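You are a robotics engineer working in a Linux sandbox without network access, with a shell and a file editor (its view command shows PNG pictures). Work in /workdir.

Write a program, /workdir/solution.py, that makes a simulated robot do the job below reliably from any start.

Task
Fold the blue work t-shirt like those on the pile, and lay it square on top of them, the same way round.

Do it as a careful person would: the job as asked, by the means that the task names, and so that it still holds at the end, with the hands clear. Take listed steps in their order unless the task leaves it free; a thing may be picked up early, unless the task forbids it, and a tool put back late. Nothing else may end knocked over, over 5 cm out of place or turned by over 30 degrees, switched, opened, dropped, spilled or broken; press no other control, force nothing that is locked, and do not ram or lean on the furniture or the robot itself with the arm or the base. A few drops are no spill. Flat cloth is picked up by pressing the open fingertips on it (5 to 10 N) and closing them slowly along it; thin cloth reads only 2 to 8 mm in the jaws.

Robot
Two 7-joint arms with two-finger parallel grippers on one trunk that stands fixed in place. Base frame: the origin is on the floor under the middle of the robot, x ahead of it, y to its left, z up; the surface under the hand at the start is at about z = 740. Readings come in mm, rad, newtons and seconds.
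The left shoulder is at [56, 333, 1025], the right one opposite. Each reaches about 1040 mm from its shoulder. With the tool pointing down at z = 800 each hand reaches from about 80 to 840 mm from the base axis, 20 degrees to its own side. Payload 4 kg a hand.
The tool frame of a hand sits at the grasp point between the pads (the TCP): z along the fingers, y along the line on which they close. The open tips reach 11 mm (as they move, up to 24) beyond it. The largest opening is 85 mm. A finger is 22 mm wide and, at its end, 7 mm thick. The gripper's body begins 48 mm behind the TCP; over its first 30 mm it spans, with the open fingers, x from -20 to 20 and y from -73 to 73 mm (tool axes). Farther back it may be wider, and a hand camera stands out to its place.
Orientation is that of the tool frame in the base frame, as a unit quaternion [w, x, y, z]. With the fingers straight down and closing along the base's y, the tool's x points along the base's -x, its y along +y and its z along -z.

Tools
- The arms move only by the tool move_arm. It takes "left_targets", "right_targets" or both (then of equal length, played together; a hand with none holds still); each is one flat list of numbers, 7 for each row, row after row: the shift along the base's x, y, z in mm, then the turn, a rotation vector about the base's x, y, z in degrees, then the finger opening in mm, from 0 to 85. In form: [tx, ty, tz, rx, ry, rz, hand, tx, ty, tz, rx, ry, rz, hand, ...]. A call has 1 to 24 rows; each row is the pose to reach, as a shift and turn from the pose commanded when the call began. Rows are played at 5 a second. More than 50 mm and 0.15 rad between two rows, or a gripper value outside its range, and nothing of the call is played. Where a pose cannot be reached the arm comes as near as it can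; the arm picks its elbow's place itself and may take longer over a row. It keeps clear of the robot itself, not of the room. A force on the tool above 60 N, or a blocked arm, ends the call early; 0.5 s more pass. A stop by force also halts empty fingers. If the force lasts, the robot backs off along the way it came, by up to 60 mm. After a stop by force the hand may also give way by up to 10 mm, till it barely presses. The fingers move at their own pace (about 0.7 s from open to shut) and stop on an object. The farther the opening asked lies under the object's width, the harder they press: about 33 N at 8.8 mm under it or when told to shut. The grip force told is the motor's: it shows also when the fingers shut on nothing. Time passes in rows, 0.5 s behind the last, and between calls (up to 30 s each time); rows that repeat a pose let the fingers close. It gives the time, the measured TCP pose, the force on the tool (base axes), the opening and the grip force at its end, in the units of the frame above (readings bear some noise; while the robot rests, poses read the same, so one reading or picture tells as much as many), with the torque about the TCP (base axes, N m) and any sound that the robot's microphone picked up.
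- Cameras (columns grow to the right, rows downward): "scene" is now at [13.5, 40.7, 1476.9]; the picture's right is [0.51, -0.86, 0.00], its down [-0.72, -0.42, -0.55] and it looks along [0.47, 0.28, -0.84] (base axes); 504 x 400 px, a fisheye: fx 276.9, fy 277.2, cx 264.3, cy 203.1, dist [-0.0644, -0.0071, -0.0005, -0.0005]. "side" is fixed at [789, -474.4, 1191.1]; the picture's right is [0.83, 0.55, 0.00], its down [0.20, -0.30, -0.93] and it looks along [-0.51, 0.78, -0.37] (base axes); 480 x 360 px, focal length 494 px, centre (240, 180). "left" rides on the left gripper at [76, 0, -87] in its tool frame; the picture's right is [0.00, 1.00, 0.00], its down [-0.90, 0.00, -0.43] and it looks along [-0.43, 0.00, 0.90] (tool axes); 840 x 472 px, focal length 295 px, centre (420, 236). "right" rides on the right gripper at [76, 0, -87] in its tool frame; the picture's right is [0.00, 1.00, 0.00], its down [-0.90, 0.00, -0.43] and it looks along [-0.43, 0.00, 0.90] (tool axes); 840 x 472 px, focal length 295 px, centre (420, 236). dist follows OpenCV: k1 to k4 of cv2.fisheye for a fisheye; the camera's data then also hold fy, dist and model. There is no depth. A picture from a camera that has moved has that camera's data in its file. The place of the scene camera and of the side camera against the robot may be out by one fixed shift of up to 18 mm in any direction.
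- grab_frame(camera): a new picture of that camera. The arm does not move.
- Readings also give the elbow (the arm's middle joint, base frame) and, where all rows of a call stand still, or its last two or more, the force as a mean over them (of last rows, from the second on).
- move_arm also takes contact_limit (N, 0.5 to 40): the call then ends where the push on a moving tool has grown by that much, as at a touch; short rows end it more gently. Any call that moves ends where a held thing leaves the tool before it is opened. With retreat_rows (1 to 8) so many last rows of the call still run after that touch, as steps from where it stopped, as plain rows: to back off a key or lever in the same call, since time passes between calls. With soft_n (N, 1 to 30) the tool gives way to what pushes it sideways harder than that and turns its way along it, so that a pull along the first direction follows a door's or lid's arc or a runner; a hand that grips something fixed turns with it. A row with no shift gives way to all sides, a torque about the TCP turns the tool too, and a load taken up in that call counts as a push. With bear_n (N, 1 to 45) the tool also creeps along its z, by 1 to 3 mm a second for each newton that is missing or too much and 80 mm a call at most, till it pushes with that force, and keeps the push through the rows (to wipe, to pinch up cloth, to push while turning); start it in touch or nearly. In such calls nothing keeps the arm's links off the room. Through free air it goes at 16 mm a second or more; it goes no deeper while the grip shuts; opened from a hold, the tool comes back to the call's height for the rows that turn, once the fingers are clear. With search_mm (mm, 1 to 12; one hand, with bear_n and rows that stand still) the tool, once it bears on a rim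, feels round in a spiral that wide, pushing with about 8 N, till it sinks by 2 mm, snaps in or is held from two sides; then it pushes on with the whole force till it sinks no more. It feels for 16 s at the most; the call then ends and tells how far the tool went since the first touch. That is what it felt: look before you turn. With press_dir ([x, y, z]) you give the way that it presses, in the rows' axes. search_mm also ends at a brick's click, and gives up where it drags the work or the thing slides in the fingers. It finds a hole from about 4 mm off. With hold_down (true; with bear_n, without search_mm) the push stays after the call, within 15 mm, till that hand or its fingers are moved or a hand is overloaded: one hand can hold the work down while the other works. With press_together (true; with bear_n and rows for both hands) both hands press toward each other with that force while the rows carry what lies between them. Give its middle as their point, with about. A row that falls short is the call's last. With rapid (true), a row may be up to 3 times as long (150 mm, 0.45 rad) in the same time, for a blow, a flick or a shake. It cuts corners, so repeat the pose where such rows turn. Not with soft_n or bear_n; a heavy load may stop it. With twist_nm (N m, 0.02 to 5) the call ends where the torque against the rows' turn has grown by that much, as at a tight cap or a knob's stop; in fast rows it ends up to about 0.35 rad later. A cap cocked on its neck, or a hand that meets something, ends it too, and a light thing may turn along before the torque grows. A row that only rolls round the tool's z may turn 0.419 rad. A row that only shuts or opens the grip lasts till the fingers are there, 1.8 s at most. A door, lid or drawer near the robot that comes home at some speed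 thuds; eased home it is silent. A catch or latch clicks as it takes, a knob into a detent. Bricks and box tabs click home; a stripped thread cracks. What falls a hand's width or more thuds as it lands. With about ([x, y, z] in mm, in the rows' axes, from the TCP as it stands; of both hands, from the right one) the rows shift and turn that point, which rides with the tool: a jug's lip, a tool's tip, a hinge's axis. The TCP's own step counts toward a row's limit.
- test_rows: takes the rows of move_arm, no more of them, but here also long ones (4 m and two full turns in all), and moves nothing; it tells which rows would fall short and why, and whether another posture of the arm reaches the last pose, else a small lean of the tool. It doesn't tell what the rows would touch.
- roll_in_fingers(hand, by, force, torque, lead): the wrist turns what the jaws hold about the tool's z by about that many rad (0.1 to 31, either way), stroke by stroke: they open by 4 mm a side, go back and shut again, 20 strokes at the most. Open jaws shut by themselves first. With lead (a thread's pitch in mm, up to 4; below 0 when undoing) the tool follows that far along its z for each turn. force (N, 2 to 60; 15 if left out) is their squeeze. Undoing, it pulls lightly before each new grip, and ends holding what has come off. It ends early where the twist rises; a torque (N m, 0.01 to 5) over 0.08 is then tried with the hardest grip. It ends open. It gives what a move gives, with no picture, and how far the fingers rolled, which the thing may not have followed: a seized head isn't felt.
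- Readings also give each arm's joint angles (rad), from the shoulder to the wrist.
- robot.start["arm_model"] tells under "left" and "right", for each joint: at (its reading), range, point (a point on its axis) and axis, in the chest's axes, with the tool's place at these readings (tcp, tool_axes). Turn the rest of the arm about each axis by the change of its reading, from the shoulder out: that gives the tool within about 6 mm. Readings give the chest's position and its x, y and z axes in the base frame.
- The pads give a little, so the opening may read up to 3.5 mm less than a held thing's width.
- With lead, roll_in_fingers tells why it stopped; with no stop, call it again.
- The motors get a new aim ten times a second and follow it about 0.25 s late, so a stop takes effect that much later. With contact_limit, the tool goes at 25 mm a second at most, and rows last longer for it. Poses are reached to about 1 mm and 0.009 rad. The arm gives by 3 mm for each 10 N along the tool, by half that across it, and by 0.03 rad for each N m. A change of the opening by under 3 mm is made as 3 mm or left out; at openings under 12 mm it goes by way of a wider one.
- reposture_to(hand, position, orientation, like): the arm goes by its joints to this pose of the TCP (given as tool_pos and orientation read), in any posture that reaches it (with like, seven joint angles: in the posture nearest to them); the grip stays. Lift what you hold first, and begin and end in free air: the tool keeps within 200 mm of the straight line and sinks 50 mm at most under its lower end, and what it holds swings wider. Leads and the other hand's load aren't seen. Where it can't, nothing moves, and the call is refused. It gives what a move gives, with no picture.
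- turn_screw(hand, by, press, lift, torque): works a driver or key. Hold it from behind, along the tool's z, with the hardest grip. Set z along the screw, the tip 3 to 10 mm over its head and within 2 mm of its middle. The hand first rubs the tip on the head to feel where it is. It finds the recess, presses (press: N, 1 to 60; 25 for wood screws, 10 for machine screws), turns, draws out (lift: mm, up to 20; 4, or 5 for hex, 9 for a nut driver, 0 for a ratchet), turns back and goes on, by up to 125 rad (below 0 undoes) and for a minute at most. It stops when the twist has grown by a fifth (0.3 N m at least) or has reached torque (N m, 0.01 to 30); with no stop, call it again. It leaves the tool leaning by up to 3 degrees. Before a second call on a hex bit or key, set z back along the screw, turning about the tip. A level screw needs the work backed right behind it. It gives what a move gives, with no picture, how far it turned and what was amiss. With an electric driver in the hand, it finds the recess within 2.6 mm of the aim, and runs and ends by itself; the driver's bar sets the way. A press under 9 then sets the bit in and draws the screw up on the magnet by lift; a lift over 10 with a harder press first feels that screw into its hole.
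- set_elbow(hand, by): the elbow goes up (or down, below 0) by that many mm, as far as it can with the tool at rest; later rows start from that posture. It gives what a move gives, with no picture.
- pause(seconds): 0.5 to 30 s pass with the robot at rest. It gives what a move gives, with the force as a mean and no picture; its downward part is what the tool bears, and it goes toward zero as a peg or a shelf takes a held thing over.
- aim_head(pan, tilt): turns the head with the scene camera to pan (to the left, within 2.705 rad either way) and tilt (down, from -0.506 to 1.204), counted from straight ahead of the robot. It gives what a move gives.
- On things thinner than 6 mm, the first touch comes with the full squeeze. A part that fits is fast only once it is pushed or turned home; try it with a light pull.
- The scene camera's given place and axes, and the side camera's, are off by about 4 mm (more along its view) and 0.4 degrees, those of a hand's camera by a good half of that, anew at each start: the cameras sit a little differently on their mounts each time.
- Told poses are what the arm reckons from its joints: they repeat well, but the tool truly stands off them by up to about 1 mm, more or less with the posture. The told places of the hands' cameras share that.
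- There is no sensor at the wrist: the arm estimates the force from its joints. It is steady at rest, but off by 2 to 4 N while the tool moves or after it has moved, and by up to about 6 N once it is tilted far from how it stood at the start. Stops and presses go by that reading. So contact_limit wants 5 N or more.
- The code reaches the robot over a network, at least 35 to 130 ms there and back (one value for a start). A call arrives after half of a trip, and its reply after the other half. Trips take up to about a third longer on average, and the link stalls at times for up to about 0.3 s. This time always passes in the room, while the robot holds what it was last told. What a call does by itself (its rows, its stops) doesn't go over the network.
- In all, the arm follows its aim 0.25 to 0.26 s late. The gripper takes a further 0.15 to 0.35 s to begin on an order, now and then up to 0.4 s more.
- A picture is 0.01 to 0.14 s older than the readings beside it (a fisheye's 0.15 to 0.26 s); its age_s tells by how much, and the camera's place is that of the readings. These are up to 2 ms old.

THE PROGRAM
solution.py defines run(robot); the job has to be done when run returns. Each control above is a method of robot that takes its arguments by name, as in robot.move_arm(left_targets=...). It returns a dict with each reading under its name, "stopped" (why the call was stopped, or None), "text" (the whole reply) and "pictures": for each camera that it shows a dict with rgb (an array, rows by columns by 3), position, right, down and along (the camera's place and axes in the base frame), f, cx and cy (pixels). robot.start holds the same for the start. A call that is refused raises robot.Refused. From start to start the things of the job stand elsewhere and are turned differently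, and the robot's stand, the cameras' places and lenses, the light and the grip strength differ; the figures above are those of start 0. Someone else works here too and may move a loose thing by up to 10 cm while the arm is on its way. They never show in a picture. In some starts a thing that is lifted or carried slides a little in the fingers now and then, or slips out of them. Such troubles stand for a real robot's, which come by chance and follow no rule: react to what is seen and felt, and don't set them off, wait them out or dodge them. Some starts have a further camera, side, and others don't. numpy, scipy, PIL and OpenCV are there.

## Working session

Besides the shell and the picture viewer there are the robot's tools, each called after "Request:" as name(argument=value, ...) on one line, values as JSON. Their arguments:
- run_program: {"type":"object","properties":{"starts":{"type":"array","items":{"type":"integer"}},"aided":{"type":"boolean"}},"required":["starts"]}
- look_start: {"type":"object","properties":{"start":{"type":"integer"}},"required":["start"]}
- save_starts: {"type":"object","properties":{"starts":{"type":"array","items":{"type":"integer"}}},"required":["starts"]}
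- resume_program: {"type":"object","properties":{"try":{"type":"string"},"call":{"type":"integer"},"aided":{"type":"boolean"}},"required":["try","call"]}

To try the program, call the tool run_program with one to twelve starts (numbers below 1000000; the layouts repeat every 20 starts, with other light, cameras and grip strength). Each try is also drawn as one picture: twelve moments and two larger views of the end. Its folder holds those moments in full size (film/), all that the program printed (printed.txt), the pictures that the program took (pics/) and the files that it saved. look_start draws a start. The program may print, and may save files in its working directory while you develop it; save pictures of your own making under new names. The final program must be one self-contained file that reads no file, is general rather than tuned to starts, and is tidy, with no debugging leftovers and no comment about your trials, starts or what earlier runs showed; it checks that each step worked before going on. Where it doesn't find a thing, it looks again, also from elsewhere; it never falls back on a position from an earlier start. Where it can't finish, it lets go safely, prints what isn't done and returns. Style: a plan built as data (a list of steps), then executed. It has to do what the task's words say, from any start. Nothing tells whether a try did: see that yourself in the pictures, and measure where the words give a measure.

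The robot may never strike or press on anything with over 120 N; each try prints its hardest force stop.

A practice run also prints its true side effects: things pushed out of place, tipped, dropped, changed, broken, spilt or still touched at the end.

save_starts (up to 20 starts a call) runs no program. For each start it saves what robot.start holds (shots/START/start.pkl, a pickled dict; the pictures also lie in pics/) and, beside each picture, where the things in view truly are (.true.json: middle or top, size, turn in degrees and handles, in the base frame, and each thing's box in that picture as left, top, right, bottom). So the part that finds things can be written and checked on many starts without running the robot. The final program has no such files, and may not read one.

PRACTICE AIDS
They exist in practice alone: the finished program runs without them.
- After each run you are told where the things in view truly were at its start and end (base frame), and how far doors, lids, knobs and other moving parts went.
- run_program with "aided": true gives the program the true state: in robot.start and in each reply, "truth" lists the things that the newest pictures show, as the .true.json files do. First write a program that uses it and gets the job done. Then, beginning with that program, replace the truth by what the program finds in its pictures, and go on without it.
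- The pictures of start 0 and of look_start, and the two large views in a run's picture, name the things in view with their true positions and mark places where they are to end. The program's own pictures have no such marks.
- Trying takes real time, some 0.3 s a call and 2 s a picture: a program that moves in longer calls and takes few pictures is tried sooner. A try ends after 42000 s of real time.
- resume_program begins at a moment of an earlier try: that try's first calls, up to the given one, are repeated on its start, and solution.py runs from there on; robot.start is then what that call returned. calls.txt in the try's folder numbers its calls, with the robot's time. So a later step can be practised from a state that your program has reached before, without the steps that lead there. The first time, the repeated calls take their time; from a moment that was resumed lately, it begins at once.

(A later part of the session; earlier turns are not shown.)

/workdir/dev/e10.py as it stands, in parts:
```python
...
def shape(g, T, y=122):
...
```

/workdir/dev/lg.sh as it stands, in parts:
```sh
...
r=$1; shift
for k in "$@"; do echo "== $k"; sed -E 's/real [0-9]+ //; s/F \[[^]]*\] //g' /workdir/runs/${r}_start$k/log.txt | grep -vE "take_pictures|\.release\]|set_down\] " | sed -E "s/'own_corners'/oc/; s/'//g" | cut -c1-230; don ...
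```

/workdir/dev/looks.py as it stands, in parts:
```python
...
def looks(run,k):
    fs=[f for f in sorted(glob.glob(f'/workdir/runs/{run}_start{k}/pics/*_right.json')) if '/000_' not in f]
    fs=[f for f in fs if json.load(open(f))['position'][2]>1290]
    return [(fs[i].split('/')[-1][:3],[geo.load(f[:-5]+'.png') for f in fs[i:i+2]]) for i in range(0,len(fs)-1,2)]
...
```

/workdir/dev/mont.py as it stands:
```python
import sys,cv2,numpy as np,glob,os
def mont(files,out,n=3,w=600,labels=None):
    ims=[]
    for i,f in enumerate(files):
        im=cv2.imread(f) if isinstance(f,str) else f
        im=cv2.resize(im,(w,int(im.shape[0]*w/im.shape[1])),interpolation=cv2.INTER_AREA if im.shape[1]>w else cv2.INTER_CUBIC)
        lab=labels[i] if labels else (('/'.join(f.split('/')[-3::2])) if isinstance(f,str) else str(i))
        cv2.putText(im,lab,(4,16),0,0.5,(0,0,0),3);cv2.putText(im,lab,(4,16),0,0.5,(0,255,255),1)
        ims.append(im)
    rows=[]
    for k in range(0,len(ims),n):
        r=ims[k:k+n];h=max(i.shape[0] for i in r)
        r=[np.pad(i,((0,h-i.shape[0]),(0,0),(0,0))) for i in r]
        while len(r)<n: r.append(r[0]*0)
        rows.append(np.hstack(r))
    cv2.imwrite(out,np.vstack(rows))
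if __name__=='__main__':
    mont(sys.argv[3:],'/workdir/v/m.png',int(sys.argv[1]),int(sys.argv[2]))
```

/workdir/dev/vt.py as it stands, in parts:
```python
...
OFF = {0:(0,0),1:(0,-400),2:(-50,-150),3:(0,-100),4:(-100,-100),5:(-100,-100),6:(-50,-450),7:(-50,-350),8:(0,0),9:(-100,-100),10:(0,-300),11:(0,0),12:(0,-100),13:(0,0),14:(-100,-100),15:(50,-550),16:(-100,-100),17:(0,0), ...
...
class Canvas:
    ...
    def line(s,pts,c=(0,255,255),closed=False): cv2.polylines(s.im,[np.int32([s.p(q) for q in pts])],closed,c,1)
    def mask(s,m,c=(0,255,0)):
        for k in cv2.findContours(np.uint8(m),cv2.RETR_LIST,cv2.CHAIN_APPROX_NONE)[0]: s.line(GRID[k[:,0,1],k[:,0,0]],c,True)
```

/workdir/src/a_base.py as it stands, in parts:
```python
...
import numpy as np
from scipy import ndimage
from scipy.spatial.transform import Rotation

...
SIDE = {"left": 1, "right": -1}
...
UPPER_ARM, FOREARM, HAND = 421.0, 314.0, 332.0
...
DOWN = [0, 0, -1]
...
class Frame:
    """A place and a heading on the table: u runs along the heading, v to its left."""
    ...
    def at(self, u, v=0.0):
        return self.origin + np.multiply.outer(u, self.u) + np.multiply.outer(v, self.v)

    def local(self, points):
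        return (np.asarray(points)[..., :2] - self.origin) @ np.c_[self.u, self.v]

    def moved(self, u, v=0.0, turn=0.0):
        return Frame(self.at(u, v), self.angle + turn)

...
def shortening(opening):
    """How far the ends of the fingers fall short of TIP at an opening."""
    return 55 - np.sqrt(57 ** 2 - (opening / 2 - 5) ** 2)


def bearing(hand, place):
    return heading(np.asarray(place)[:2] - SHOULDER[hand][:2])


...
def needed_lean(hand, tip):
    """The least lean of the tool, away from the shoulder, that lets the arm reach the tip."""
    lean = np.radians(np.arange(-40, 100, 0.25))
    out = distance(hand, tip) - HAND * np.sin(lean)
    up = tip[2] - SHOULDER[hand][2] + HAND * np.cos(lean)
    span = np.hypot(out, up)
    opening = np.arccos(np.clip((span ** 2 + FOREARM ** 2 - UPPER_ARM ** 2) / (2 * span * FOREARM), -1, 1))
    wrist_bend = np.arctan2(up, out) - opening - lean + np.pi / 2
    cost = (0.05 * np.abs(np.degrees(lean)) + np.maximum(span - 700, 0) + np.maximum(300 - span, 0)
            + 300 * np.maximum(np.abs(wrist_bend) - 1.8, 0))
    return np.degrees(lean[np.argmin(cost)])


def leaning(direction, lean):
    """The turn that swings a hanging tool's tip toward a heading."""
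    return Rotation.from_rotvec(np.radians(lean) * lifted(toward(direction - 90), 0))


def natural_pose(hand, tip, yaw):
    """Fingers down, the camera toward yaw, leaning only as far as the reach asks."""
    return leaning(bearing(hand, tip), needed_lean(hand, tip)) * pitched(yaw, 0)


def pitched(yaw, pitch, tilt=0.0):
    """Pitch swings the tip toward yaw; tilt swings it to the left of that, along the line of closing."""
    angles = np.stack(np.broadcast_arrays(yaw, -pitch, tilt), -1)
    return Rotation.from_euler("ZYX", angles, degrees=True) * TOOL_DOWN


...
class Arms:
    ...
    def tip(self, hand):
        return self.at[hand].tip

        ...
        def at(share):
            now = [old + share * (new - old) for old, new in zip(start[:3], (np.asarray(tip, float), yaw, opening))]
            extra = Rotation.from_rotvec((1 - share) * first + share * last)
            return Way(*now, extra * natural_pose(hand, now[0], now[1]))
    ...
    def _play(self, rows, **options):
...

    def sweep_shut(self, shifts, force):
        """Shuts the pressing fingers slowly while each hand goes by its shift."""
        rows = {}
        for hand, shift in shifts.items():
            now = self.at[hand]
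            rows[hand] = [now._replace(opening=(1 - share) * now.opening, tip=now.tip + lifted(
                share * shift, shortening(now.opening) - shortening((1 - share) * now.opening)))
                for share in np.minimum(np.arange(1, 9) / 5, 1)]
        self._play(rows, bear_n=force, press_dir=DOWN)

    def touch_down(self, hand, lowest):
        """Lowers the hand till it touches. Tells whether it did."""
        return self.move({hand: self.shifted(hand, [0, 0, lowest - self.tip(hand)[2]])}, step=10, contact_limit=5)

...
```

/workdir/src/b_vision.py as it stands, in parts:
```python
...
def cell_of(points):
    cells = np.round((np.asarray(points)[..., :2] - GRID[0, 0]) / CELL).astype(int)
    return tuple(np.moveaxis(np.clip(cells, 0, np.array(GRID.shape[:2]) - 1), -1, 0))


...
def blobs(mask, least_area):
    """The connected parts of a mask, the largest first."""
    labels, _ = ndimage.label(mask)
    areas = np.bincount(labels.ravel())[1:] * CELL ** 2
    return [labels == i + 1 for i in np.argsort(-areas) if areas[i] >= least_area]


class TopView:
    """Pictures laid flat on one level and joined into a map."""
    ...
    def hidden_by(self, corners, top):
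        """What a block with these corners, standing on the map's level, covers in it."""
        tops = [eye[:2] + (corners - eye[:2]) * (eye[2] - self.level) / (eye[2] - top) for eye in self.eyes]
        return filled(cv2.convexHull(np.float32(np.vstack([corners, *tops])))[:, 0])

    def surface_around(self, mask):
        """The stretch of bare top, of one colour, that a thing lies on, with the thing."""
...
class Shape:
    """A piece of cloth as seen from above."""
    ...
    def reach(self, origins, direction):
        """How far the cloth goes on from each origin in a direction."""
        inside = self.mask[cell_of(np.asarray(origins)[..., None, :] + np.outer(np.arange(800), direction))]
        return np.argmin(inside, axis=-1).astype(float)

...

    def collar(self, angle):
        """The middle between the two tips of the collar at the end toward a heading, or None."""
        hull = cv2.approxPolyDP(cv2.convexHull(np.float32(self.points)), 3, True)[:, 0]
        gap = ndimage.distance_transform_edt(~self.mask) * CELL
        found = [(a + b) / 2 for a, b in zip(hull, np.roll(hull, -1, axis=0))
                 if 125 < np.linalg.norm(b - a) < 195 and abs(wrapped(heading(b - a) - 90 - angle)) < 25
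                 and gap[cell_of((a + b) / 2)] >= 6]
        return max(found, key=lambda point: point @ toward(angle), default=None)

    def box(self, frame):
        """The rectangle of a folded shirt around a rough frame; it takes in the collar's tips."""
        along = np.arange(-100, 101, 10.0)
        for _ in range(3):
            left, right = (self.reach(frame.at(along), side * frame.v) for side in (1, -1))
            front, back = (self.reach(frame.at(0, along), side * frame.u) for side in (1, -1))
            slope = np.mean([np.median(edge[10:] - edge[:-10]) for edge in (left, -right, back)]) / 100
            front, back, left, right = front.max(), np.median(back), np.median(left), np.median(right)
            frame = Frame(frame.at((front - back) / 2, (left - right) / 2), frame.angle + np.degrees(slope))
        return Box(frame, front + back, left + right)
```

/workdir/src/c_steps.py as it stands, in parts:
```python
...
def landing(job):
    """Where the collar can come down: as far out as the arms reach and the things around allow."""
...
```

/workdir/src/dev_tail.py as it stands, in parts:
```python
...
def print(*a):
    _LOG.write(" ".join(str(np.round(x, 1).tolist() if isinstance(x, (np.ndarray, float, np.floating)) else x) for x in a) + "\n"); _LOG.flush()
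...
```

```bash
cd /workdir && sed -E 's/real [0-9]+ //; s/F \[[^]]*\] //g' runs/018_start40/log.txt | grep -B7 "slipped" | cut -c1-220; for k in 60 62; do sed -E 's/real [0-9]+ //; s/F \[[^]]*\] //g' runs/020_start$k/log.txt | grep -B3 "slipped" | cut -c1-260; done; for k in 0 2 9; do echo == $k; grep -B3 "left the tool" runs/007_start$k/log.txt | sed -E 's/real [0-9]+ //; s/F \[[^]]*\] //g' | cut -c1-230; done;  grep -B3 "left the tool" runs/014_start6/log.txt | sed -E 's/real [0-9]+ //; s/F \[[^]]*\] //g' | cut -c1-230; for k in 60 62 63 64 65 68; do echo == $k; grep -E "lay_face_down.(pinch|carry)|open_by_sleeves.pinch|run.open_by" runs/023_start$k/log.txt | sed -E 's/real [0-9]+ //; s/F \[[^]]*\] //g' | cut -c1-150; done
```

```text
59 [pinch.set_down] t 127.2  | l [424, 308, 861] lean 0 w 35.9 g 0.0
60 [pinch.set_down] t 128.4  | l [424, 308, 763] lean 0 w 35.9 g 0.0
61 [set_down.touch_down] t 130.1 TOUCH | l [424, 308, 747] lean 0 w 36.3 g 0.5
62 [lay_face_down.pinch] t 135.6  | l [424, 307, 747] lean 0 w 1.5 g 7.1
63 [lay_face_down.pinch] t 137.7  | l [424, 307, 749] lean 0 w 11.5 g 0.1
64 [lay_face_down.pinch] t 143.3  | l [424, 307, 748] lean 0 w 1.9 g 1.7
65 [lay_face_down.carry] t 148.9  | l [966, 199, 1425] lean 93 w 0.0 g 26.5 | r [932, -198, 1428] lean 85 w 3.3 g 33.6
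trouble: the cloth slipped from the left hand
113 [set_down.touch_down] t 227.6 TOUCH | r [387, 0, 744] lean 8 w 36.3 g 0.0
114 [take_edge.sweep_shut] t 229.8  | l [474, 232, 744] lean 8 w 6.0 g 2.4 | r [403, -1, 745] lean 8 w 2.7 g 27.0
115 [lay_on_pile.carry] t 231.3 stopped in row 4 (left hand): the held thing left the tool; the commanded pose i | l [489, 230, 860] lean 0 w 0.0 g 19.4 | r [446, -11, 859] lean 0 w 2.7 g 26.8
trouble: the cloth slipped from the left hand
126 [set_down.touch_down] t 244.2 TOUCH | r [329, -91, 745] lean 8 w 35.5 g 0.0
127 [take_edge.sweep_shut] t 246.4  | l [441, 122, 747] lean 8 w 7.0 g 3.9 | r [343, -93, 746] lean 8 w 3.3 g 23.6
128 [fold_and_carry.carry] t 247.6 stopped in row 3 (left hand): the held thing left the tool; the commanded pose i | l [445, 122, 822] lean 0 w 0.0 g 14.4 | r [383, -104, 822] lean 0 w 3.3 g 23.2
trouble: the cloth slipped from the left hand
== 0
   truth {'centre': [615, 104, 755], 'top_z': 806, 'own_corners': [[377, -100, 742], [383, 325, 741], [665, 343, 769], [696, -158, 741]], 'lies_open': 0.54, 'neck': [673, 160, 742]}
[down] t 43.5  | l [394, 312, 767] w 33.6 g 1.0 | r [389, -86, 766] w 34.4 g 0.2
[fingers] t 49.0  | l [394, 312, 768] w 0.8 g 29.4 | r [390, -86, 766] w 3.6 g 13.2
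[lift] t 54.0 stopped in row 20 (left hand): the held thing left the tool; the commanded  | l [834, 214, 1375] w 0.0 g 20.2 | r [833, -203, 1374] w 3.6 g 12.3
--
   truth {'centre': [721, -162, 757], 'top_z': 801, 'own_corners': [[309, -30, 742], [667, -180, 742], [804, -131, 743], [856, -131, 770]], 'lies_open': 0.28, 'neck': [931, -303, 756]}
[down] t 107.6 stopped in row 16 (right hand): the force on the tool passed its limit at 6 | l [538, -24, 777] w 34.9 g 0.1 | r [468, -200, 782] w 34.9 g 0.1
[fingers] t 108.9  | l [539, -24, 774] w 0.0 g 26.6 | r [468, -200, 782] w 0.0 g 22.5
[hemfold] t 109.9 stopped in row 2 (right hand): the held thing left the tool; the commanded  | l [566, -36, 840] w 0.0 g 26.7 | r [496, -212, 840] w 0.0 g 26.7
== 2
   truth {'centre': [523, -61, 758], 'top_z': 839, 'own_corners': [[336, -229, 754], [347, 201, 751], [633, 45, 779], [499, -302, 748]], 'lies_open': 0.43, 'neck': [636, -14, 742]}
[down] t 44.0  | l [360, 190, 766] w 33.8 g 0.1 | r [622, 34, 769] w 33.8 g 0.3
[fingers] t 49.7  | l [360, 189, 766] w 2.3 g 26.2 | r [622, 34, 770] w 7.6 g 5.0
[lift] t 51.2 stopped in row 4 (right hand): the held thing left the tool; the commanded  | l [360, 189, 904] w 2.3 g 25.7 | r [618, -15, 925] w 0.0 g 15.0
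== 9
[fingers] t 48.5  | l [312, 226, 768] w 4.0 g 23.0 | r [567, 90, 771] w 4.0 g 6.3
[lift] t 53.7  | l [200, 306, 1348] w 4.0 g 22.9 | r [199, -174, 1436] w 2.5 g 2.9
   truth {'centre': [208, 33, 1078], 'top_z': 1445, 'own_corners': [[192, 338, 882], [232, 340, 1322], [209, -150, 1425], [173, -108, 719]], 'lies_open': 0.09, 'neck': [283, -103, 1048]}
[lay2] t 59.4 stopped in row 11 (right hand): the held thing left the tool; the commanded | l [418, 305, 1090] w 3.6 g 22.2 | r [422, -174, 1178] w 0.0 g 18.1
--
[down] t 96.5  | l [434, 368, 814] w 34.4 g 0.0 | r [618, 295, 813] w 32.5 g 0.0
[down] t 97.2  | l [433, 368, 772] w 34.4 g 0.3 | r [621, 296, 775] w 32.5 g 0.0
[fingers] t 99.2  | l [433, 368, 771] w 8.7 g 22.8 | r [620, 296, 769] w 3.2 g 23.0
[hemfold] t 103.1 stopped in row 15 (left hand): the held thing left the tool; the commanded  | l [303, 29, 795] w 0.0 g 18.6 | r [487, -43, 785] w 3.2 g 23.2
60 [touch] t 165.2 stopped in row 3 (left hand): the force on the tool changed by as much as w | l [528, -243, 760] w 44.5 g 0.5 | r [393, -522, 776] w 44.5 g 1.4
61 [touch] t 166.2 stopped in row 1 (right hand): the force on the tool changed by as much as  | l [528, -243, 761] w 44.5 g 0.3 | r [393, -522, 776] w 44.5 g 0.7
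62 [fingers] t 168.8  | l [528, -242, 757] w 5.3 g 41.8 | r [391, -522, 778] w 0.0 g 31.5
63 [carry] t 169.9 stopped in row 3 (right hand): the held thing left the tool; the commanded  | l [472, -231, 802] w 5.3 g 42.0 | r [430, -533, 813] w 0.0 g 33.9
== 60
30 [open_by_sleeves.pinch] t 64.6  | l [519, 163, 744] lean 0 w 3.9 g 20.4 | r [462, -33, 744] lean 1 w 3.6 g 20.7
31 [run.open_by_sleeves] t 69.3  | l [315, 475, 1331] lean 26 w 3.9 g 20.1 | r [315, -98, 1290] lean 18 w 3.6 g 20.2
32 [run.open_by_sleeves] t 73.5  | l [686, 343, 770] lean 1 w 3.9 g 20.2 | r [751, -133, 822] lean 6 w 3.6 g 20.2
44 [lay_face_down.pinch] t 101.1  | l [432, 308, 745] lean 0 w 2.4 g 17.7 | r [486, -100, 745] lean 0 w 6.3 g 2.3
45 [lay_face_down.carry] t 106.7  | l [967, 209, 1427] lean 93 w 2.1 g 16.8 | r [935, -201, 1426] lean 86 w 3.9 g 27.1
47 [lay_face_down.carry] t 108.3  | l [967, 210, 1427] lean 93 w 2.1 g 17.4 | r [935, -201, 1426] lean 86 w 3.9 g 27.2
49 [lay_face_down.carry] t 114.0  | l [392, 256, 807] lean 0 w 2.1 g 16.7 | r [359, -156, 807] lean 0 w 3.6 g 26.9
50 [lay_face_down.carry] t 115.0  | l [342, 259, 757] lean 0 w 2.1 g 16.9 | r [310, -152, 757] lean 0 w 3.6 g 26.8
== 62
30 [open_by_sleeves.pinch] t 67.0  | l [447, 5, 746] lean 0 w 6.3 g 3.3 | r [479, -200, 747] lean 0 w 5.9 g 2.9
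31 [run.open_by_sleeves] t 71.4  | l [233, 311, 1328] lean 33 w 4.1 g 23.5 J [0.1, -0.6, 0.0, 1.3, -0.0, 1.8, -0.1] | r [233, -260, 1288] lean 25 w 3.
32 [run.open_by_sleeves] t 76.0  | l [663, 171, 765] lean 0 w 4.1 g 23.8 | r [733, -306, 818] lean 0 w 3.3 g 23.9
44 [lay_face_down.pinch] t 97.9  | l [401, 163, 745] lean 1 w 1.9 g 22.2 | r [421, -249, 744] lean 1 w 3.7 g 23.5
45 [lay_face_down.carry] t 103.4  | l [923, 62, 1425] lean 90 w 1.5 g 22.6 | r [893, -350, 1423] lean 77 w 3.3 g 24.1
47 [lay_face_down.carry] t 104.9  | l [923, 62, 1424] lean 90 w 1.5 g 21.6 | r [894, -349, 1423] lean 76 w 3.3 g 24.4
49 [lay_face_down.carry] t 111.2  | l [349, 102, 805] lean 0 w 1.5 g 21.9 | r [320, -309, 804] lean 4 w 3.3 g 23.5
50 [lay_face_down.carry] t 112.2  | l [298, 106, 754] lean 0 w 1.5 g 21.5 | r [269, -305, 753] lean 15 w 3.3 g 24.0
== 63
30 [open_by_sleeves.pinch] t 63.6  | l [481, 73, 745] lean 0 w 4.0 g 42.5 | r [470, -129, 745] lean 1 w 3.6 g 32.6
31 [run.open_by_sleeves] t 68.0  | l [315, 368, 1331] lean 27 w 4.0 g 42.4 | r [315, -206, 1289] lean 19 w 3.6 g 32.4
32 [run.open_by_sleeves] t 73.1  | l [685, 236, 769] lean 0 w 3.6 g 42.0 | r [750, -242, 819] lean 1 w 3.6 g 33.1
44 [lay_face_down.pinch] t 95.3  | l [433, 208, 745] lean 0 w 2.0 g 30.9 | r [490, -199, 745] lean 1 w 3.2 g 37.5
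45 [lay_face_down.carry] t 101.6  | l [972, 93, 1426] lean 100 w 2.0 g 30.6 | r [930, -311, 1425] lean 83 w 2.9 g 36.0
46 [lay_face_down.carry] t 103.2  | l [971, 93, 1426] lean 100 w 2.0 g 30.3 | r [930, -311, 1425] lean 83 w 2.9 g 36.0
48 [lay_face_down.carry] t 108.6  | l [396, 150, 806] lean 0 w 2.0 g 30.3 | r [354, -254, 805] lean 0 w 2.9 g 35.9
49 [lay_face_down.carry] t 109.6  | l [346, 155, 756] lean 0 w 2.0 g 30.6 | r [305, -249, 755] lean 6 w 2.9 g 35.4
== 64
30 [open_by_sleeves.pinch] t 60.9  | l [332, 73, 745] lean 1 w 4.1 g 27.4 | r [359, -134, 745] lean 1 w 3.2 g 39.8
31 [run.open_by_sleeves] t 65.5  | l [173, 383, 1327] lean 38 w 4.1 g 27.5 J [-0.1, -0.7, -0.1, 1.4, 0.2, 1.8, 0.2] | r [173, -190, 1288] lean 25 w 3.
32 [run.open_by_sleeves] t 70.0  | l [603, 244, 766] lean 1 w 4.1 g 27.1 | r [673, -235, 818] lean 0 w 3.2 g 39.6
44 [lay_face_down.pinch] t 94.9  | l [315, 223, 744] lean 0 w 2.0 g 24.4 | r [364, -191, 745] lean 0 w 4.1 g 10.2
45 [lay_face_down.carry] t 100.4  | l [868, 107, 1423] lean 77 w 2.0 g 23.5 | r [830, -304, 1421] lean 68 w 4.1 g 9.2
47 [lay_face_down.carry] t 101.6  | l [868, 107, 1423] lean 77 w 2.0 g 24.3 | r [830, -304, 1421] lean 68 w 4.1 g 9.6
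49 [lay_face_down.carry] t 107.2  | l [275, 164, 779] lean 3 w 2.0 g 24.0 | r [235, -248, 777] lean 17 w 3.6 g 9.2
50 [lay_face_down.carry] t 108.0  | l [250, 166, 753] lean 7 w 2.0 g 24.5 | r [211, -246, 752] lean 22 w 3.6 g 8.8
== 65
30 [open_by_sleeves.pinch] t 58.9  | l [391, 146, 745] lean 0 w 4.0 g 31.8 | r [404, -57, 744] lean 0 w 3.5 g 28.3
31 [run.open_by_sleeves] t 63.2  | l [217, 364, 1327] lean 34 w 4.0 g 31.7 J [-0.1, -0.6, -0.0, 1.4, 0.1, 1.8, 0.1] | r [217, -210, 1287] lean 24 w 3.
32 [run.open_by_sleeves] t 68.3  | l [587, 232, 765] lean 1 w 4.0 g 31.9 | r [652, -244, 817] lean 0 w 3.2 g 28.2
44 [lay_face_down.pinch] t 90.1  | l [334, 219, 745] lean 1 w 2.0 g 24.7 | r [376, -194, 744] lean 1 w 3.5 g 31.3
45 [lay_face_down.carry] t 95.6  | l [876, 88, 1423] lean 79 w 2.0 g 25.0 | r [830, -322, 1423] lean 68 w 3.5 g 31.1
47 [lay_face_down.carry] t 96.8  | l [876, 88, 1423] lean 79 w 2.0 g 24.4 | r [830, -322, 1423] lean 68 w 3.5 g 31.2
49 [lay_face_down.carry] t 102.3  | l [278, 153, 779] lean 1 w 2.0 g 24.3 | r [232, -259, 778] lean 18 w 3.5 g 30.8
50 [lay_face_down.carry] t 103.3  | l [252, 156, 754] lean 6 w 2.0 g 24.5 | r [207, -256, 753] lean 24 w 3.5 g 31.2
== 68
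30 [open_by_sleeves.pinch] t 67.3  | l [516, 225, 745] lean 0 w 5.5 g 4.9 | r [522, 20, 745] lean 0 w 4.9 g 3.5
31 [run.open_by_sleeves] t 71.7  | l [277, 478, 1334] lean 27 w 5.2 g 5.3 | r [278, -93, 1294] lean 19 w 4.9 g 3.3
32 [run.open_by_sleeves] t 76.8  | l [707, 339, 772] lean 0 w 5.2 g 4.4 | r [778, -138, 823] lean 9 w 4.9 g 3.1
44 [lay_face_down.pinch] t 94.8  | l [434, 314, 744] lean 0 w 2.0 g 26.4 | r [482, -96, 745] lean 0 w 4.1 g 28.0
45 [lay_face_down.carry] t 100.4  | l [967, 219, 1429] lean 93 w 2.0 g 26.7 | r [939, -193, 1429] lean 87 w 3.5 g 27.5
47 [lay_face_down.carry] t 101.9  | l [967, 219, 1429] lean 93 w 2.0 g 26.4 | r [939, -193, 1429] lean 87 w 3.5 g 27.6
49 [lay_face_down.carry] t 107.6  | l [391, 259, 809] lean 0 w 2.0 g 26.2 | r [364, -153, 809] lean 0 w 3.5 g 28.3
50 [lay_face_down.carry] t 109.3  | l [342, 262, 758] lean 0 w 2.0 g 26.4 | r [313, -150, 759] lean 0 w 3.5 g 28.2
```

```bash
cd /workdir && cat > dev/room.py <<'X'
# usage: room.py RUN_start... : the free table as the survey maps it
exec(open('/workdir/dev/looks.py').read().split("if __name__")[0])
class J: pass
def mapped(r,k):
    dx,dy=OFF[k%20]; L=looks(r,k); job=J(); job.table=740; job.pile_top=779
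    v=TopView(L[1][1],769); c=np.array([481+dx,-352+dy]); job.pile=Shape([m for m in blobs(v.cloth,50000) if m[cell_of(c)]][0]).box(Frame(c,0))
    frame,length,width=job.pile
    job.right = frame.at(np.array([-length / 2, length / 2]), width / 2 + 8)[:, 1].max()
    view=TopView(L[2][1],745)
    corners = frame.at(np.array([-1, -1, 1, 1]) * (length / 2 + 12) + 6, np.array([-1, 1, 1, -1]) * (width / 2 + 10))
    heap=Shape(blobs(view.cloth & ~view.hidden_by(corners, 779), 15000)[0]); job.middle=job.right+330
    top, rows = Shape(view.surface_around(heap.mask)), np.arange(-60, 61, 10.0)
    job.room = top.depth
    job.near, job.far = (heap.centre[0] + way * np.median(top.reach(Frame(heap.centre, 0).at(0, rows), [way, 0])) for way in (-1, 1))
    job.left = job.middle + np.median(top.reach(Frame((job.near, job.middle), 0).at(np.arange(50, 250, 10.0)), [0, 1]))
    job.middle = (job.left + job.right) / 2
    return job,view,top
if __name__=='__main__':
    ims=[]
    for a in sys.argv[1:]:
        r,k=a.split('_'); k=int(k); dx,dy=OFF[k%20]; job,view,top=mapped(r,k)
        c=Canvas(view.rgb,180+dx,1030+dx,-300+dy,520+dy,1.5,0.7); c.mask(top.mask)
        f=landing(job); H=np.array([(0,80),(-60,215),(-110,282),(-260,280),(-290,235),(-675,228)],float); H=np.vstack([H,H[::-1]*[1,-1]]); H[:,0]+=20
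        c.line(f.at(*H.T),(0,255,255),True); ims.append(c.im)
        print(a,'near/far',round(job.near-dx),round(job.far-dx),'right/left',round(job.right-dy),round(job.left-dy),'landing',np.round(f.origin-[dx,dy]),round(f.angle,1))
    mont(ims,'/workdir/v/m.png',4,480,sys.argv[1:])
X
python3 dev/room.py 023_60 023_63 023_65 023_68 016_1 016_6 016_7 016_10 017_35 017_38 017_39 017_27
```

```text
023_60 near/far 297 992 right/left -201 469 landing [952.   9.] -4.1
023_63 near/far 297 992 right/left -201 453 landing [952.  -9.] -5.7
023_65 near/far 298 987 right/left -204 449 landing [953. -17.] -6.2
023_68 near/far 298 993 right/left -200 474 landing [953.  12.] -3.9Traceback (most recent call last):
  File "/workdir/dev/room.py", line 21, in <module>
    r,k=a.split('_'); k=int(k); dx,dy=OFF[k%20]; job,view,top=mapped(r,k)
                                                              ~~~~~~^^^^^
  File "/workdir/dev/room.py", line 6, in mapped
    v=TopView(L[1][1],769); c=np.array([481+dx,-352+dy]); job.pile=Shape([m for m in blobs(v.cloth,50000) if m[cell_of(c)]][0]).box(Frame(c,0))
              ~^^^
IndexError: list index out of range
```

View /workdir/v/m.png

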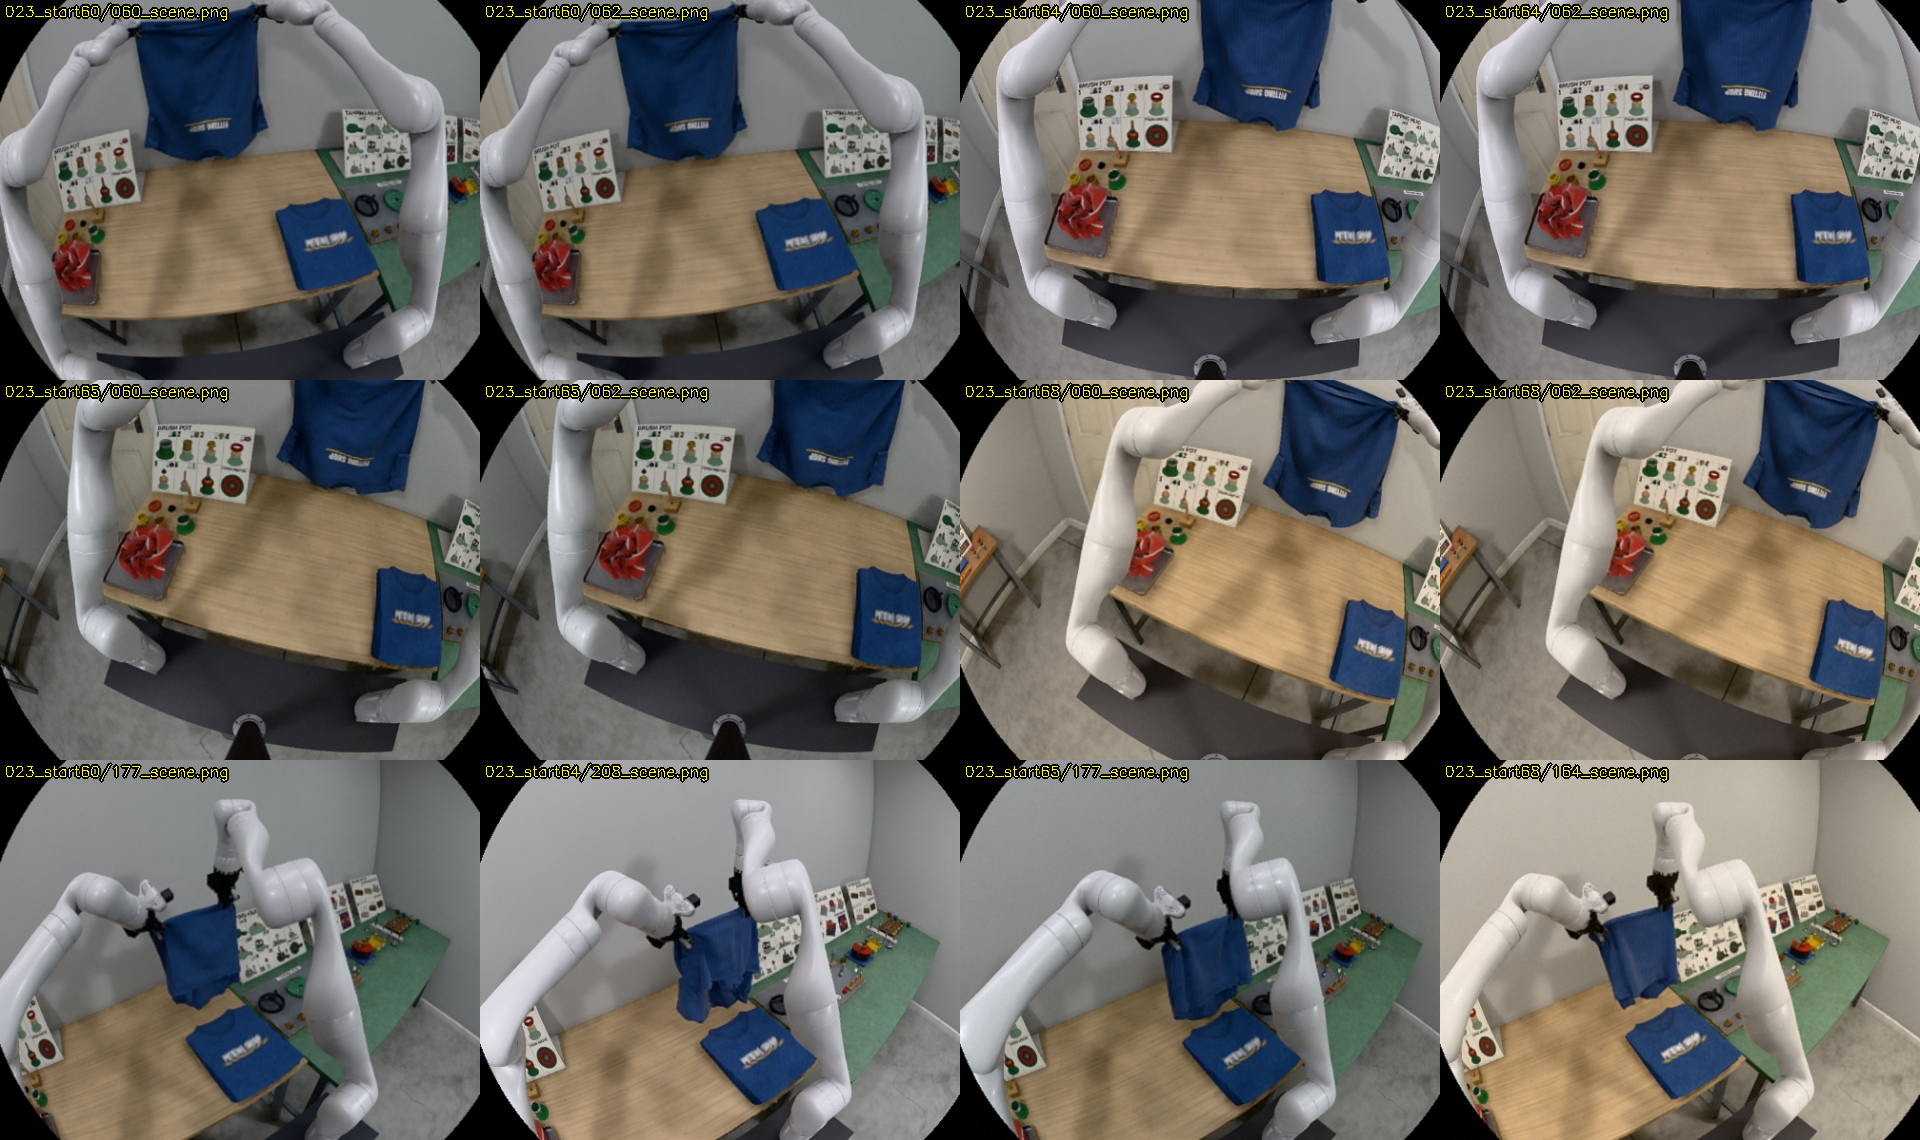

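```bash
cd /workdir && ls runs/017_start35/pics | tr '\n' ' '; cat runs/017_start35/log.txt | cut -c1-150; python3 dev/room.py 023_60 023_62 023_63 023_64 023_65 023_68 018_41 018_59 2>&1 | tail -9
```

```text
000_left.json 000_left.png 000_right.json 000_right.png 000_scene.json 000_scene.png 000_side.json 000_side.png 005_right.json 005_right.png 007_right.json 007_right.png 009_right.json 009_right.png 012_right.json 012_right.png layout 7 None
1 [run.unwind] real 5 t 5.5  | l [390, 607, 1100] lean 0 F [-0.5, -1.3, -0.3] w 85.2 g 0.1
2 [run.unwind] real 12 t 13.4  | r [377, -251, 1203] lean 10 F [1.7, -0.3, -0.6] w 85.2 g 0.1
4 [run.run] real 15 t 14.6  | r [477, -250, 1236] lean 27 F [0.7, -0.1, -0.5] w 85.2 g 0.1
     truth {'centre': [612, -512, 777], 'top_z': 848, 'own_corners': [[508, -539, 742], [610, -478, 742], [536, -387, 741], [556, -561, 741]], 'neck':
6 [run.run] real 18 t 17.8  | r [477, -649, 1237] lean 28 F [-0.3, 0.3, 0.1] w 85.2 g 0.1
     truth {'centre': [612, -512, 777], 'top_z': 848, 'own_corners': [[508, -539, 742], [610, -478, 742], [536, -387, 741], [556, -561, 741]], 'neck':
8 [run.run] real 21 t 19.8  | r [378, -650, 1203] lean 10 F [1.7, 0.8, 0.8] w 85.2 g 0.0
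023_60 near/far 297 992 right/left -201 469 landing [952.   9.] -4.1
023_62 near/far 304 1001 right/left -203 447 landing [959.   7.] -4.1
023_63 near/far 297 992 right/left -201 453 landing [952.  -9.] -5.7
023_64 near/far 294 989 right/left -195 478 landing [949.   1.] -5.3
023_65 near/far 298 987 right/left -204 449 landing [953. -17.] -6.2
023_68 near/far 298 993 right/left -200 474 landing [953.  12.] -3.9
018_41 near/far 298 991 right/left -205 467 landing [763. 131.] 0.0
018_59 near/far 295 986 right/left -207 446 landing [900.  25.] -2.1
```

View /workdir/v/m.png

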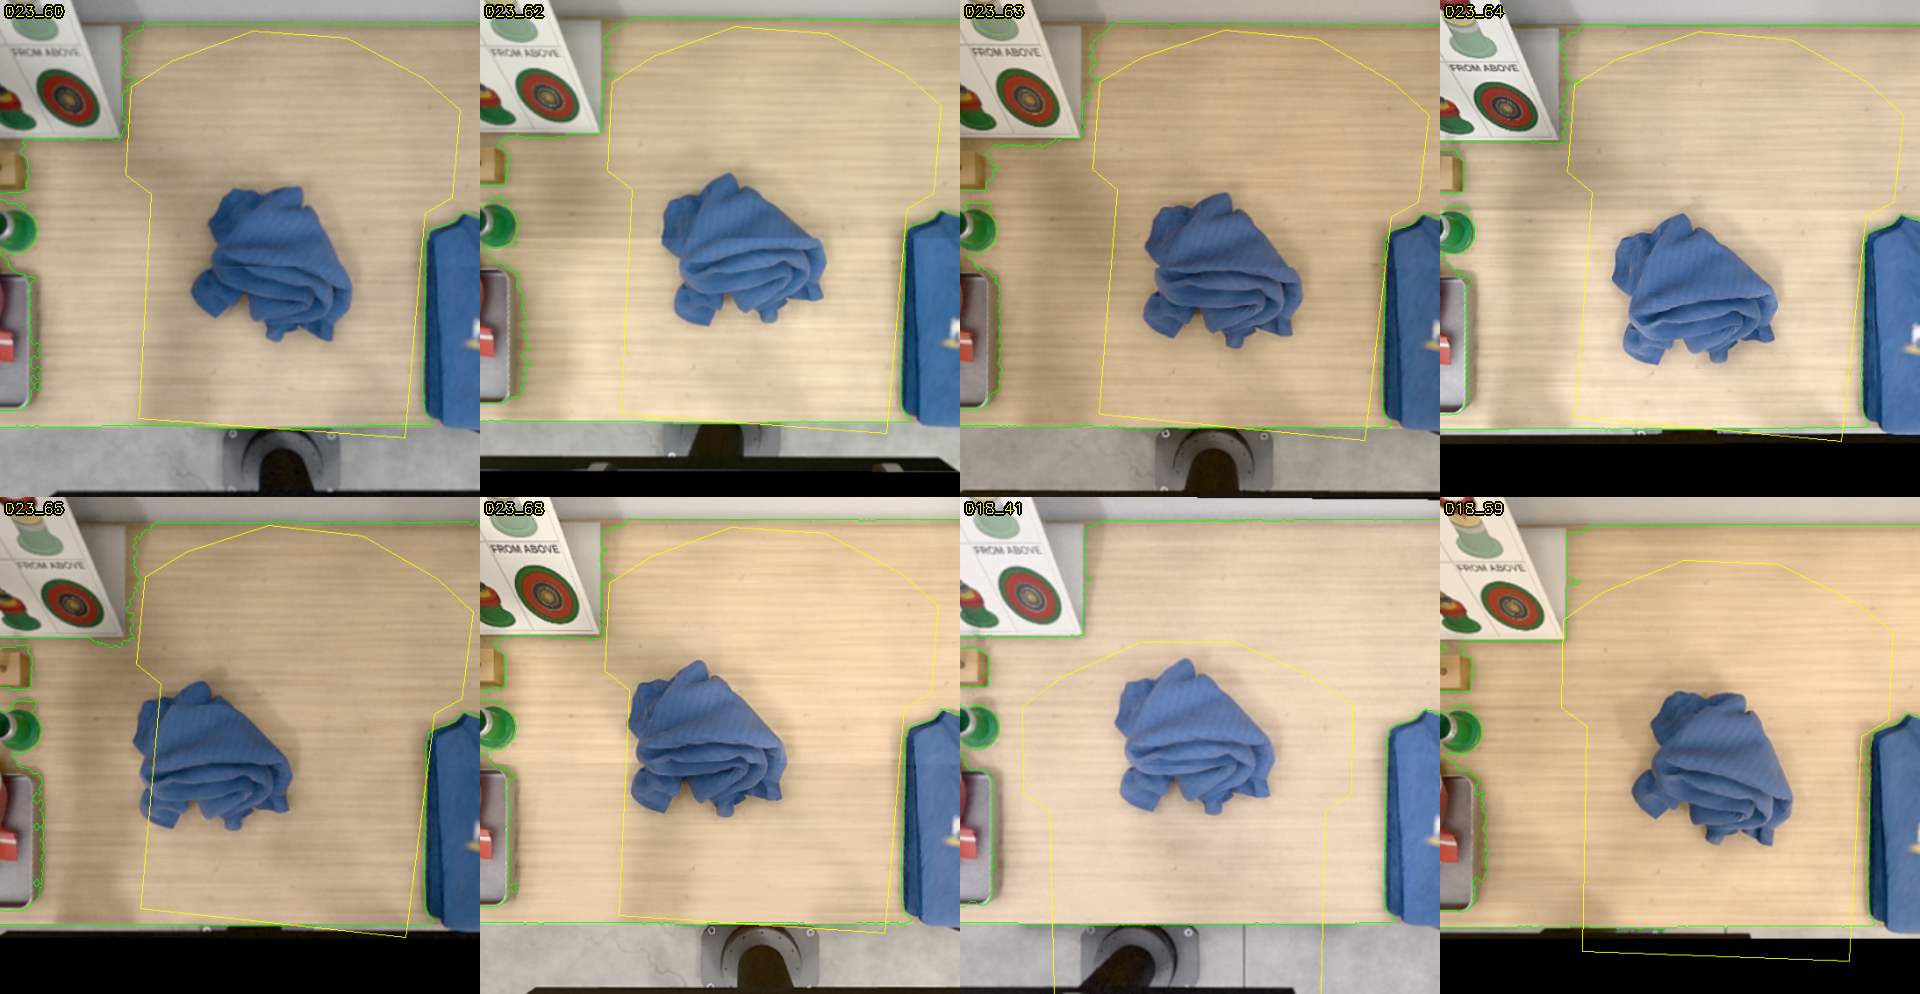

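```bash
cd /workdir && python3 - <<'X'
import cv2,glob,numpy as np
ims=[]
for k in (60,62,68,63,64,65):
    f=sorted(glob.glob(f'runs/023_start{k}/film/*.png'))[-1]; im=cv2.imread(f); print(f,im.shape); ims.append(im)
import sys; sys.path.insert(0,'dev')
from mont import mont
out=[]
for im in ims:
    h,w=im.shape[:2]; out.append(im[int(h*.5):,int(w*.28):int(w*.8)] if w<520 and h>380 else im)
mont(out,'v/m.png',3,640)
X
```

```text
runs/023_start60/film/11_336s.png (400, 640, 3)
runs/023_start62/film/11_345s.png (400, 640, 3)
runs/023_start68/film/11_296s.png (400, 640, 3)
runs/023_start63/film/11_323s.png (400, 640, 3)
runs/023_start64/film/11_366s.png (400, 640, 3)
runs/023_start65/film/11_301s.png (400, 640, 3)
```

View /workdir/v/m.png

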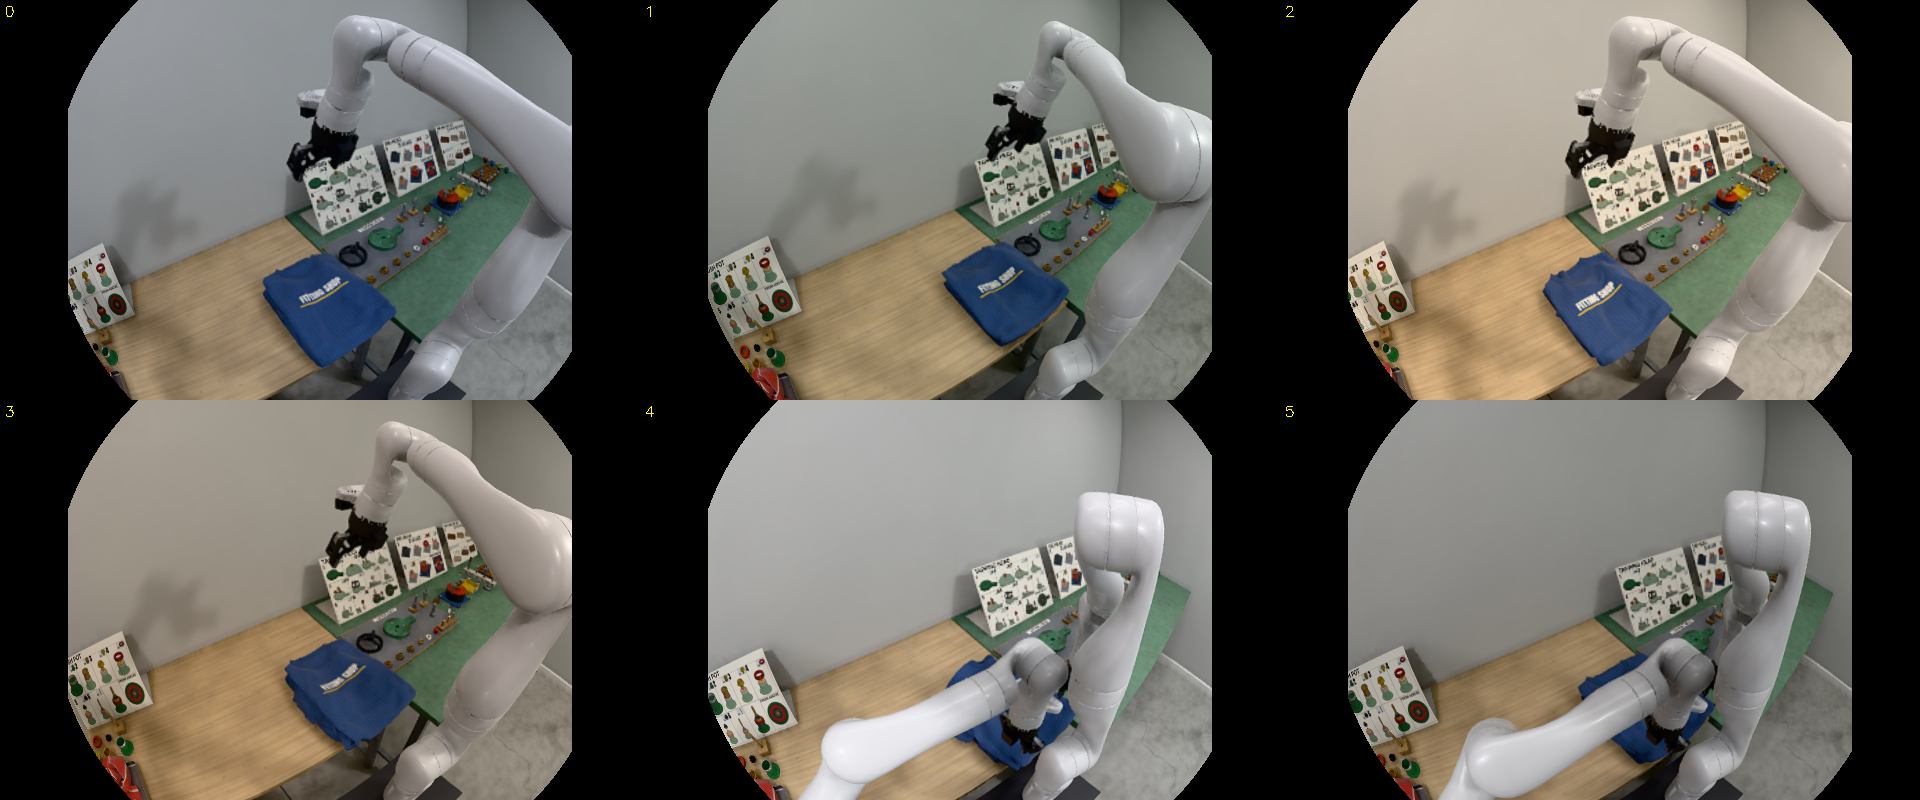

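```bash
cd /workdir && cp src/c_steps.py old/c_steps_023.py && cp src/a_base.py old/a_base_023.py && cp src/b_vision.py old/b_vision_023.py && python3 - <<'X'
import re
p='src/a_base.py'; s=open(p).read()
s=s.replace("lean = np.radians(np.arange(-40, 100, 0.25))","lean = np.radians(np.arange(-40, 112, 0.25))")
s=s.replace('''    """Fingers down, the camera toward yaw, leaning only as far as the reach asks."""
    return leaning(bearing(hand, tip), needed_lean(hand, tip)) * pitched(yaw, 0)
''','''    """Fingers down, the camera toward yaw, leaning only as far as the reach asks.

    Where a hand comes close in front of the other arm's shoulder, its wrist stays farther out.
    """
    ahead = np.clip((-SIDE[hand] * tip[1] - 50) / 150, 0, 1) * np.clip(330 - tip[0], 0, 130)
    under_wrist = tip + np.array([ahead, 0, 0])
    return (leaning(180, np.degrees(ahead / HAND)) * leaning(bearing(hand, under_wrist), needed_lean(hand, under_wrist))
            * pitched(yaw, 0))
''')
s=s.replace("for share in np.minimum(np.arange(1, 9) / 5, 1)]","for share in (0.2, 0.4, 0.6, 0.8, 1, 1)]")
s=s.replace('''        self._play(rows, bear_n=force, press_dir=DOWN)

    def touch_down''','''        self._play(rows, bear_n=force, press_dir=DOWN)

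    def touch_down''')
old=s[s.index("    def sweep_shut"):s.index("    def touch_down")]
new='''    def shut_slowly(self, hands, force):
        """Shuts the pressing fingers along the surface; the hand rises as they grow longer."""
        rows = {}
        for hand in hands:
            now = self.at[hand]
            rows[hand] = [now._replace(opening=opening, tip=now.tip + [0, 0, shortening(now.opening) - shortening(opening)])
                          for opening in now.opening * np.array([0.8, 0.6, 0.4, 0.2, 0, 0])]
        self._play(rows, bear_n=force, press_dir=DOWN)
        if any(self.width(hand) > 11 for hand in hands):
            self._play({hand: [self.at[hand]] * 2 for hand in hands}, bear_n=force, press_dir=DOWN)

'''
s=s.replace(old,new)
open(p,'w').write(s)
p='src/b_vision.py'; s=open(p).read()
old=s[s.index("    def collar("):s.index("    def box(")]
new='''    def spine(self):
        """The line of symmetry of a shirt that lies with its collar away: a frame at the collar, and the length."""
        frame, along = Frame(self.centre, 0), np.arange(-340, 341, 10.0)
        for _ in range(3):
            left, right = (self.reach(frame.at(along), side * frame.v) for side in (1, -1))
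            back, front = (np.median(self.reach(frame.at(0, [-60, 0, 60]), side * frame.u)) for side in (-1, 1))
            rows = (along > 50 - back) & (along < front - 70)
            slope, offset = stats.siegelslopes((left - right)[rows] / 2, along[rows])[:2]
            frame = frame.moved(0, offset, np.degrees(slope))
        top = self.reach(frame.at(0, np.arange(-100, 101, 5.0)), frame.u).max()
        return frame.moved(top), top + back

'''
s=s.replace(old,new); open(p,'w').write(s)
p='src/a_base.py'; s=open(p).read(); s=s.replace("from scipy import ndimage\n","from scipy import ndimage, stats\n"); open(p,'w').write(s)
X
cat > dev/spine.py <<'X'
exec(open('/workdir/dev/looks.py').read().split("if __name__")[0])
import re
run=sys.argv[1]; ims=[]; lab=[]
for a in sys.argv[2:]:
    k,i,j=map(int,a.split(':')); dx,dy=OFF[k%20]; L=looks(run,k)
    tr=[eval(re.search(r'\{.*\}',l)[0]) for l in open(f'/workdir/runs/{run}_start{k}/log.txt') if ' truth' in l]
    for n,(name,P) in list(enumerate(L))[i:j]:
        t=tr[n]; c=np.array(t['own_corners'])[:,:2]
        v=TopView(P,745); cor=np.array([[295,-495],[295,-203],[680,-203],[680,-495]],float)+[dx,dy]
        s=Shape(blobs(v.cloth&~v.hidden_by(cor,779),15000)[0]); f,l=s.spine()
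        print(k,name,'origin',np.round(f.origin-[dx,dy]),round(f.angle,1),'len',l,'| neck',np.round(f.local(np.array(t['neck']))),'hem',np.round(f.local(c[:2].mean(0))),'sleeves',np.round(f.local(c[2:].mean(0))),'area',len(s.points)*4//1000)
X
python3 dev/spine.py 023 60:5:8 62:5:8 63:5:8 64:5:6 65:5:8 68:5:8
```

```text
60 070 origin [979.   5.] -3.8 len 668.0 | neck [-20.  -5.] hem [-671.    4.] sleeves [-138.   -2.] area 311
60 090 origin [984.   1.] -3.3 len 661.0 | neck [-23.  -2.] hem [-647.   -3.] sleeves [-144.  -16.] area 217
60 109 origin [983.   6.] -2.2 len 657.0 | neck [-23.  -7.] hem [-647.  -19.] sleeves [-145.  -18.] area 178
62 070 origin [998.  21.] -1.5 len 657.0 | neck [-31. -10.] hem [-673.    7.] sleeves [-167.   -6.] area 302
62 090 origin [1004.   19.] -3.4 len 658.0 | neck [-30.  -5.] hem [-661.  -24.] sleeves [-155.    5.] area 214
62 109 origin [1007.   23.] -2.3 len 661.0 | neck [-32.  -8.] hem [-664.  -11.] sleeves [-160.    4.] area 179
63 069 origin [962.   0.] -4.3 len 656.0 | neck [-18. -21.] hem [-655.    3.] sleeves [-151.   15.] area 294
63 089 origin [962. -18.] -5.7 len 649.0 | neck [-18.  -3.] hem [-644.  -13.] sleeves [-143.  -33.] area 215
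63 108 origin [963. -15.] -4.7 len 645.0 | neck [-18.  -6.] hem [-644.   -6.] sleeves [-145.  -33.] area 181
64 070 origin [959.  -0.] -5.1 len 653.0 | neck [-30. -11.] hem [-648.   -7.] sleeves [-122.    2.] area 303
65 070 origin [968. -21.] -5.9 len 659.0 | neck [-9.  3.] hem [-656.   -2.] sleeves [-160.    9.] area 297
65 090 origin [974. -23.] -6.1 len 659.0 | neck [-9. 14.] hem [-635.   -6.] sleeves [-167.   -1.] area 211
65 109 origin [975. -26.] -6.4 len 656.0 | neck [-10.  17.] hem [-636.    7.] sleeves [-169.    1.] area 181
68 070 origin [976.   1.] -5.2 len 670.0 | neck [-25. -13.] hem [-674.   -5.] sleeves [-143.   -1.] area 310
68 090 origin [987.  12.] -3.2 len 673.0 | neck [-27. -14.] hem [-653.    1.] sleeves [-149.   -7.] area 222
68 109 origin [986.   6.] -5.0 len 666.0 | neck [-26.  -9.] hem [-652.  -33.] sleeves [-150.   -4.] area 175
```

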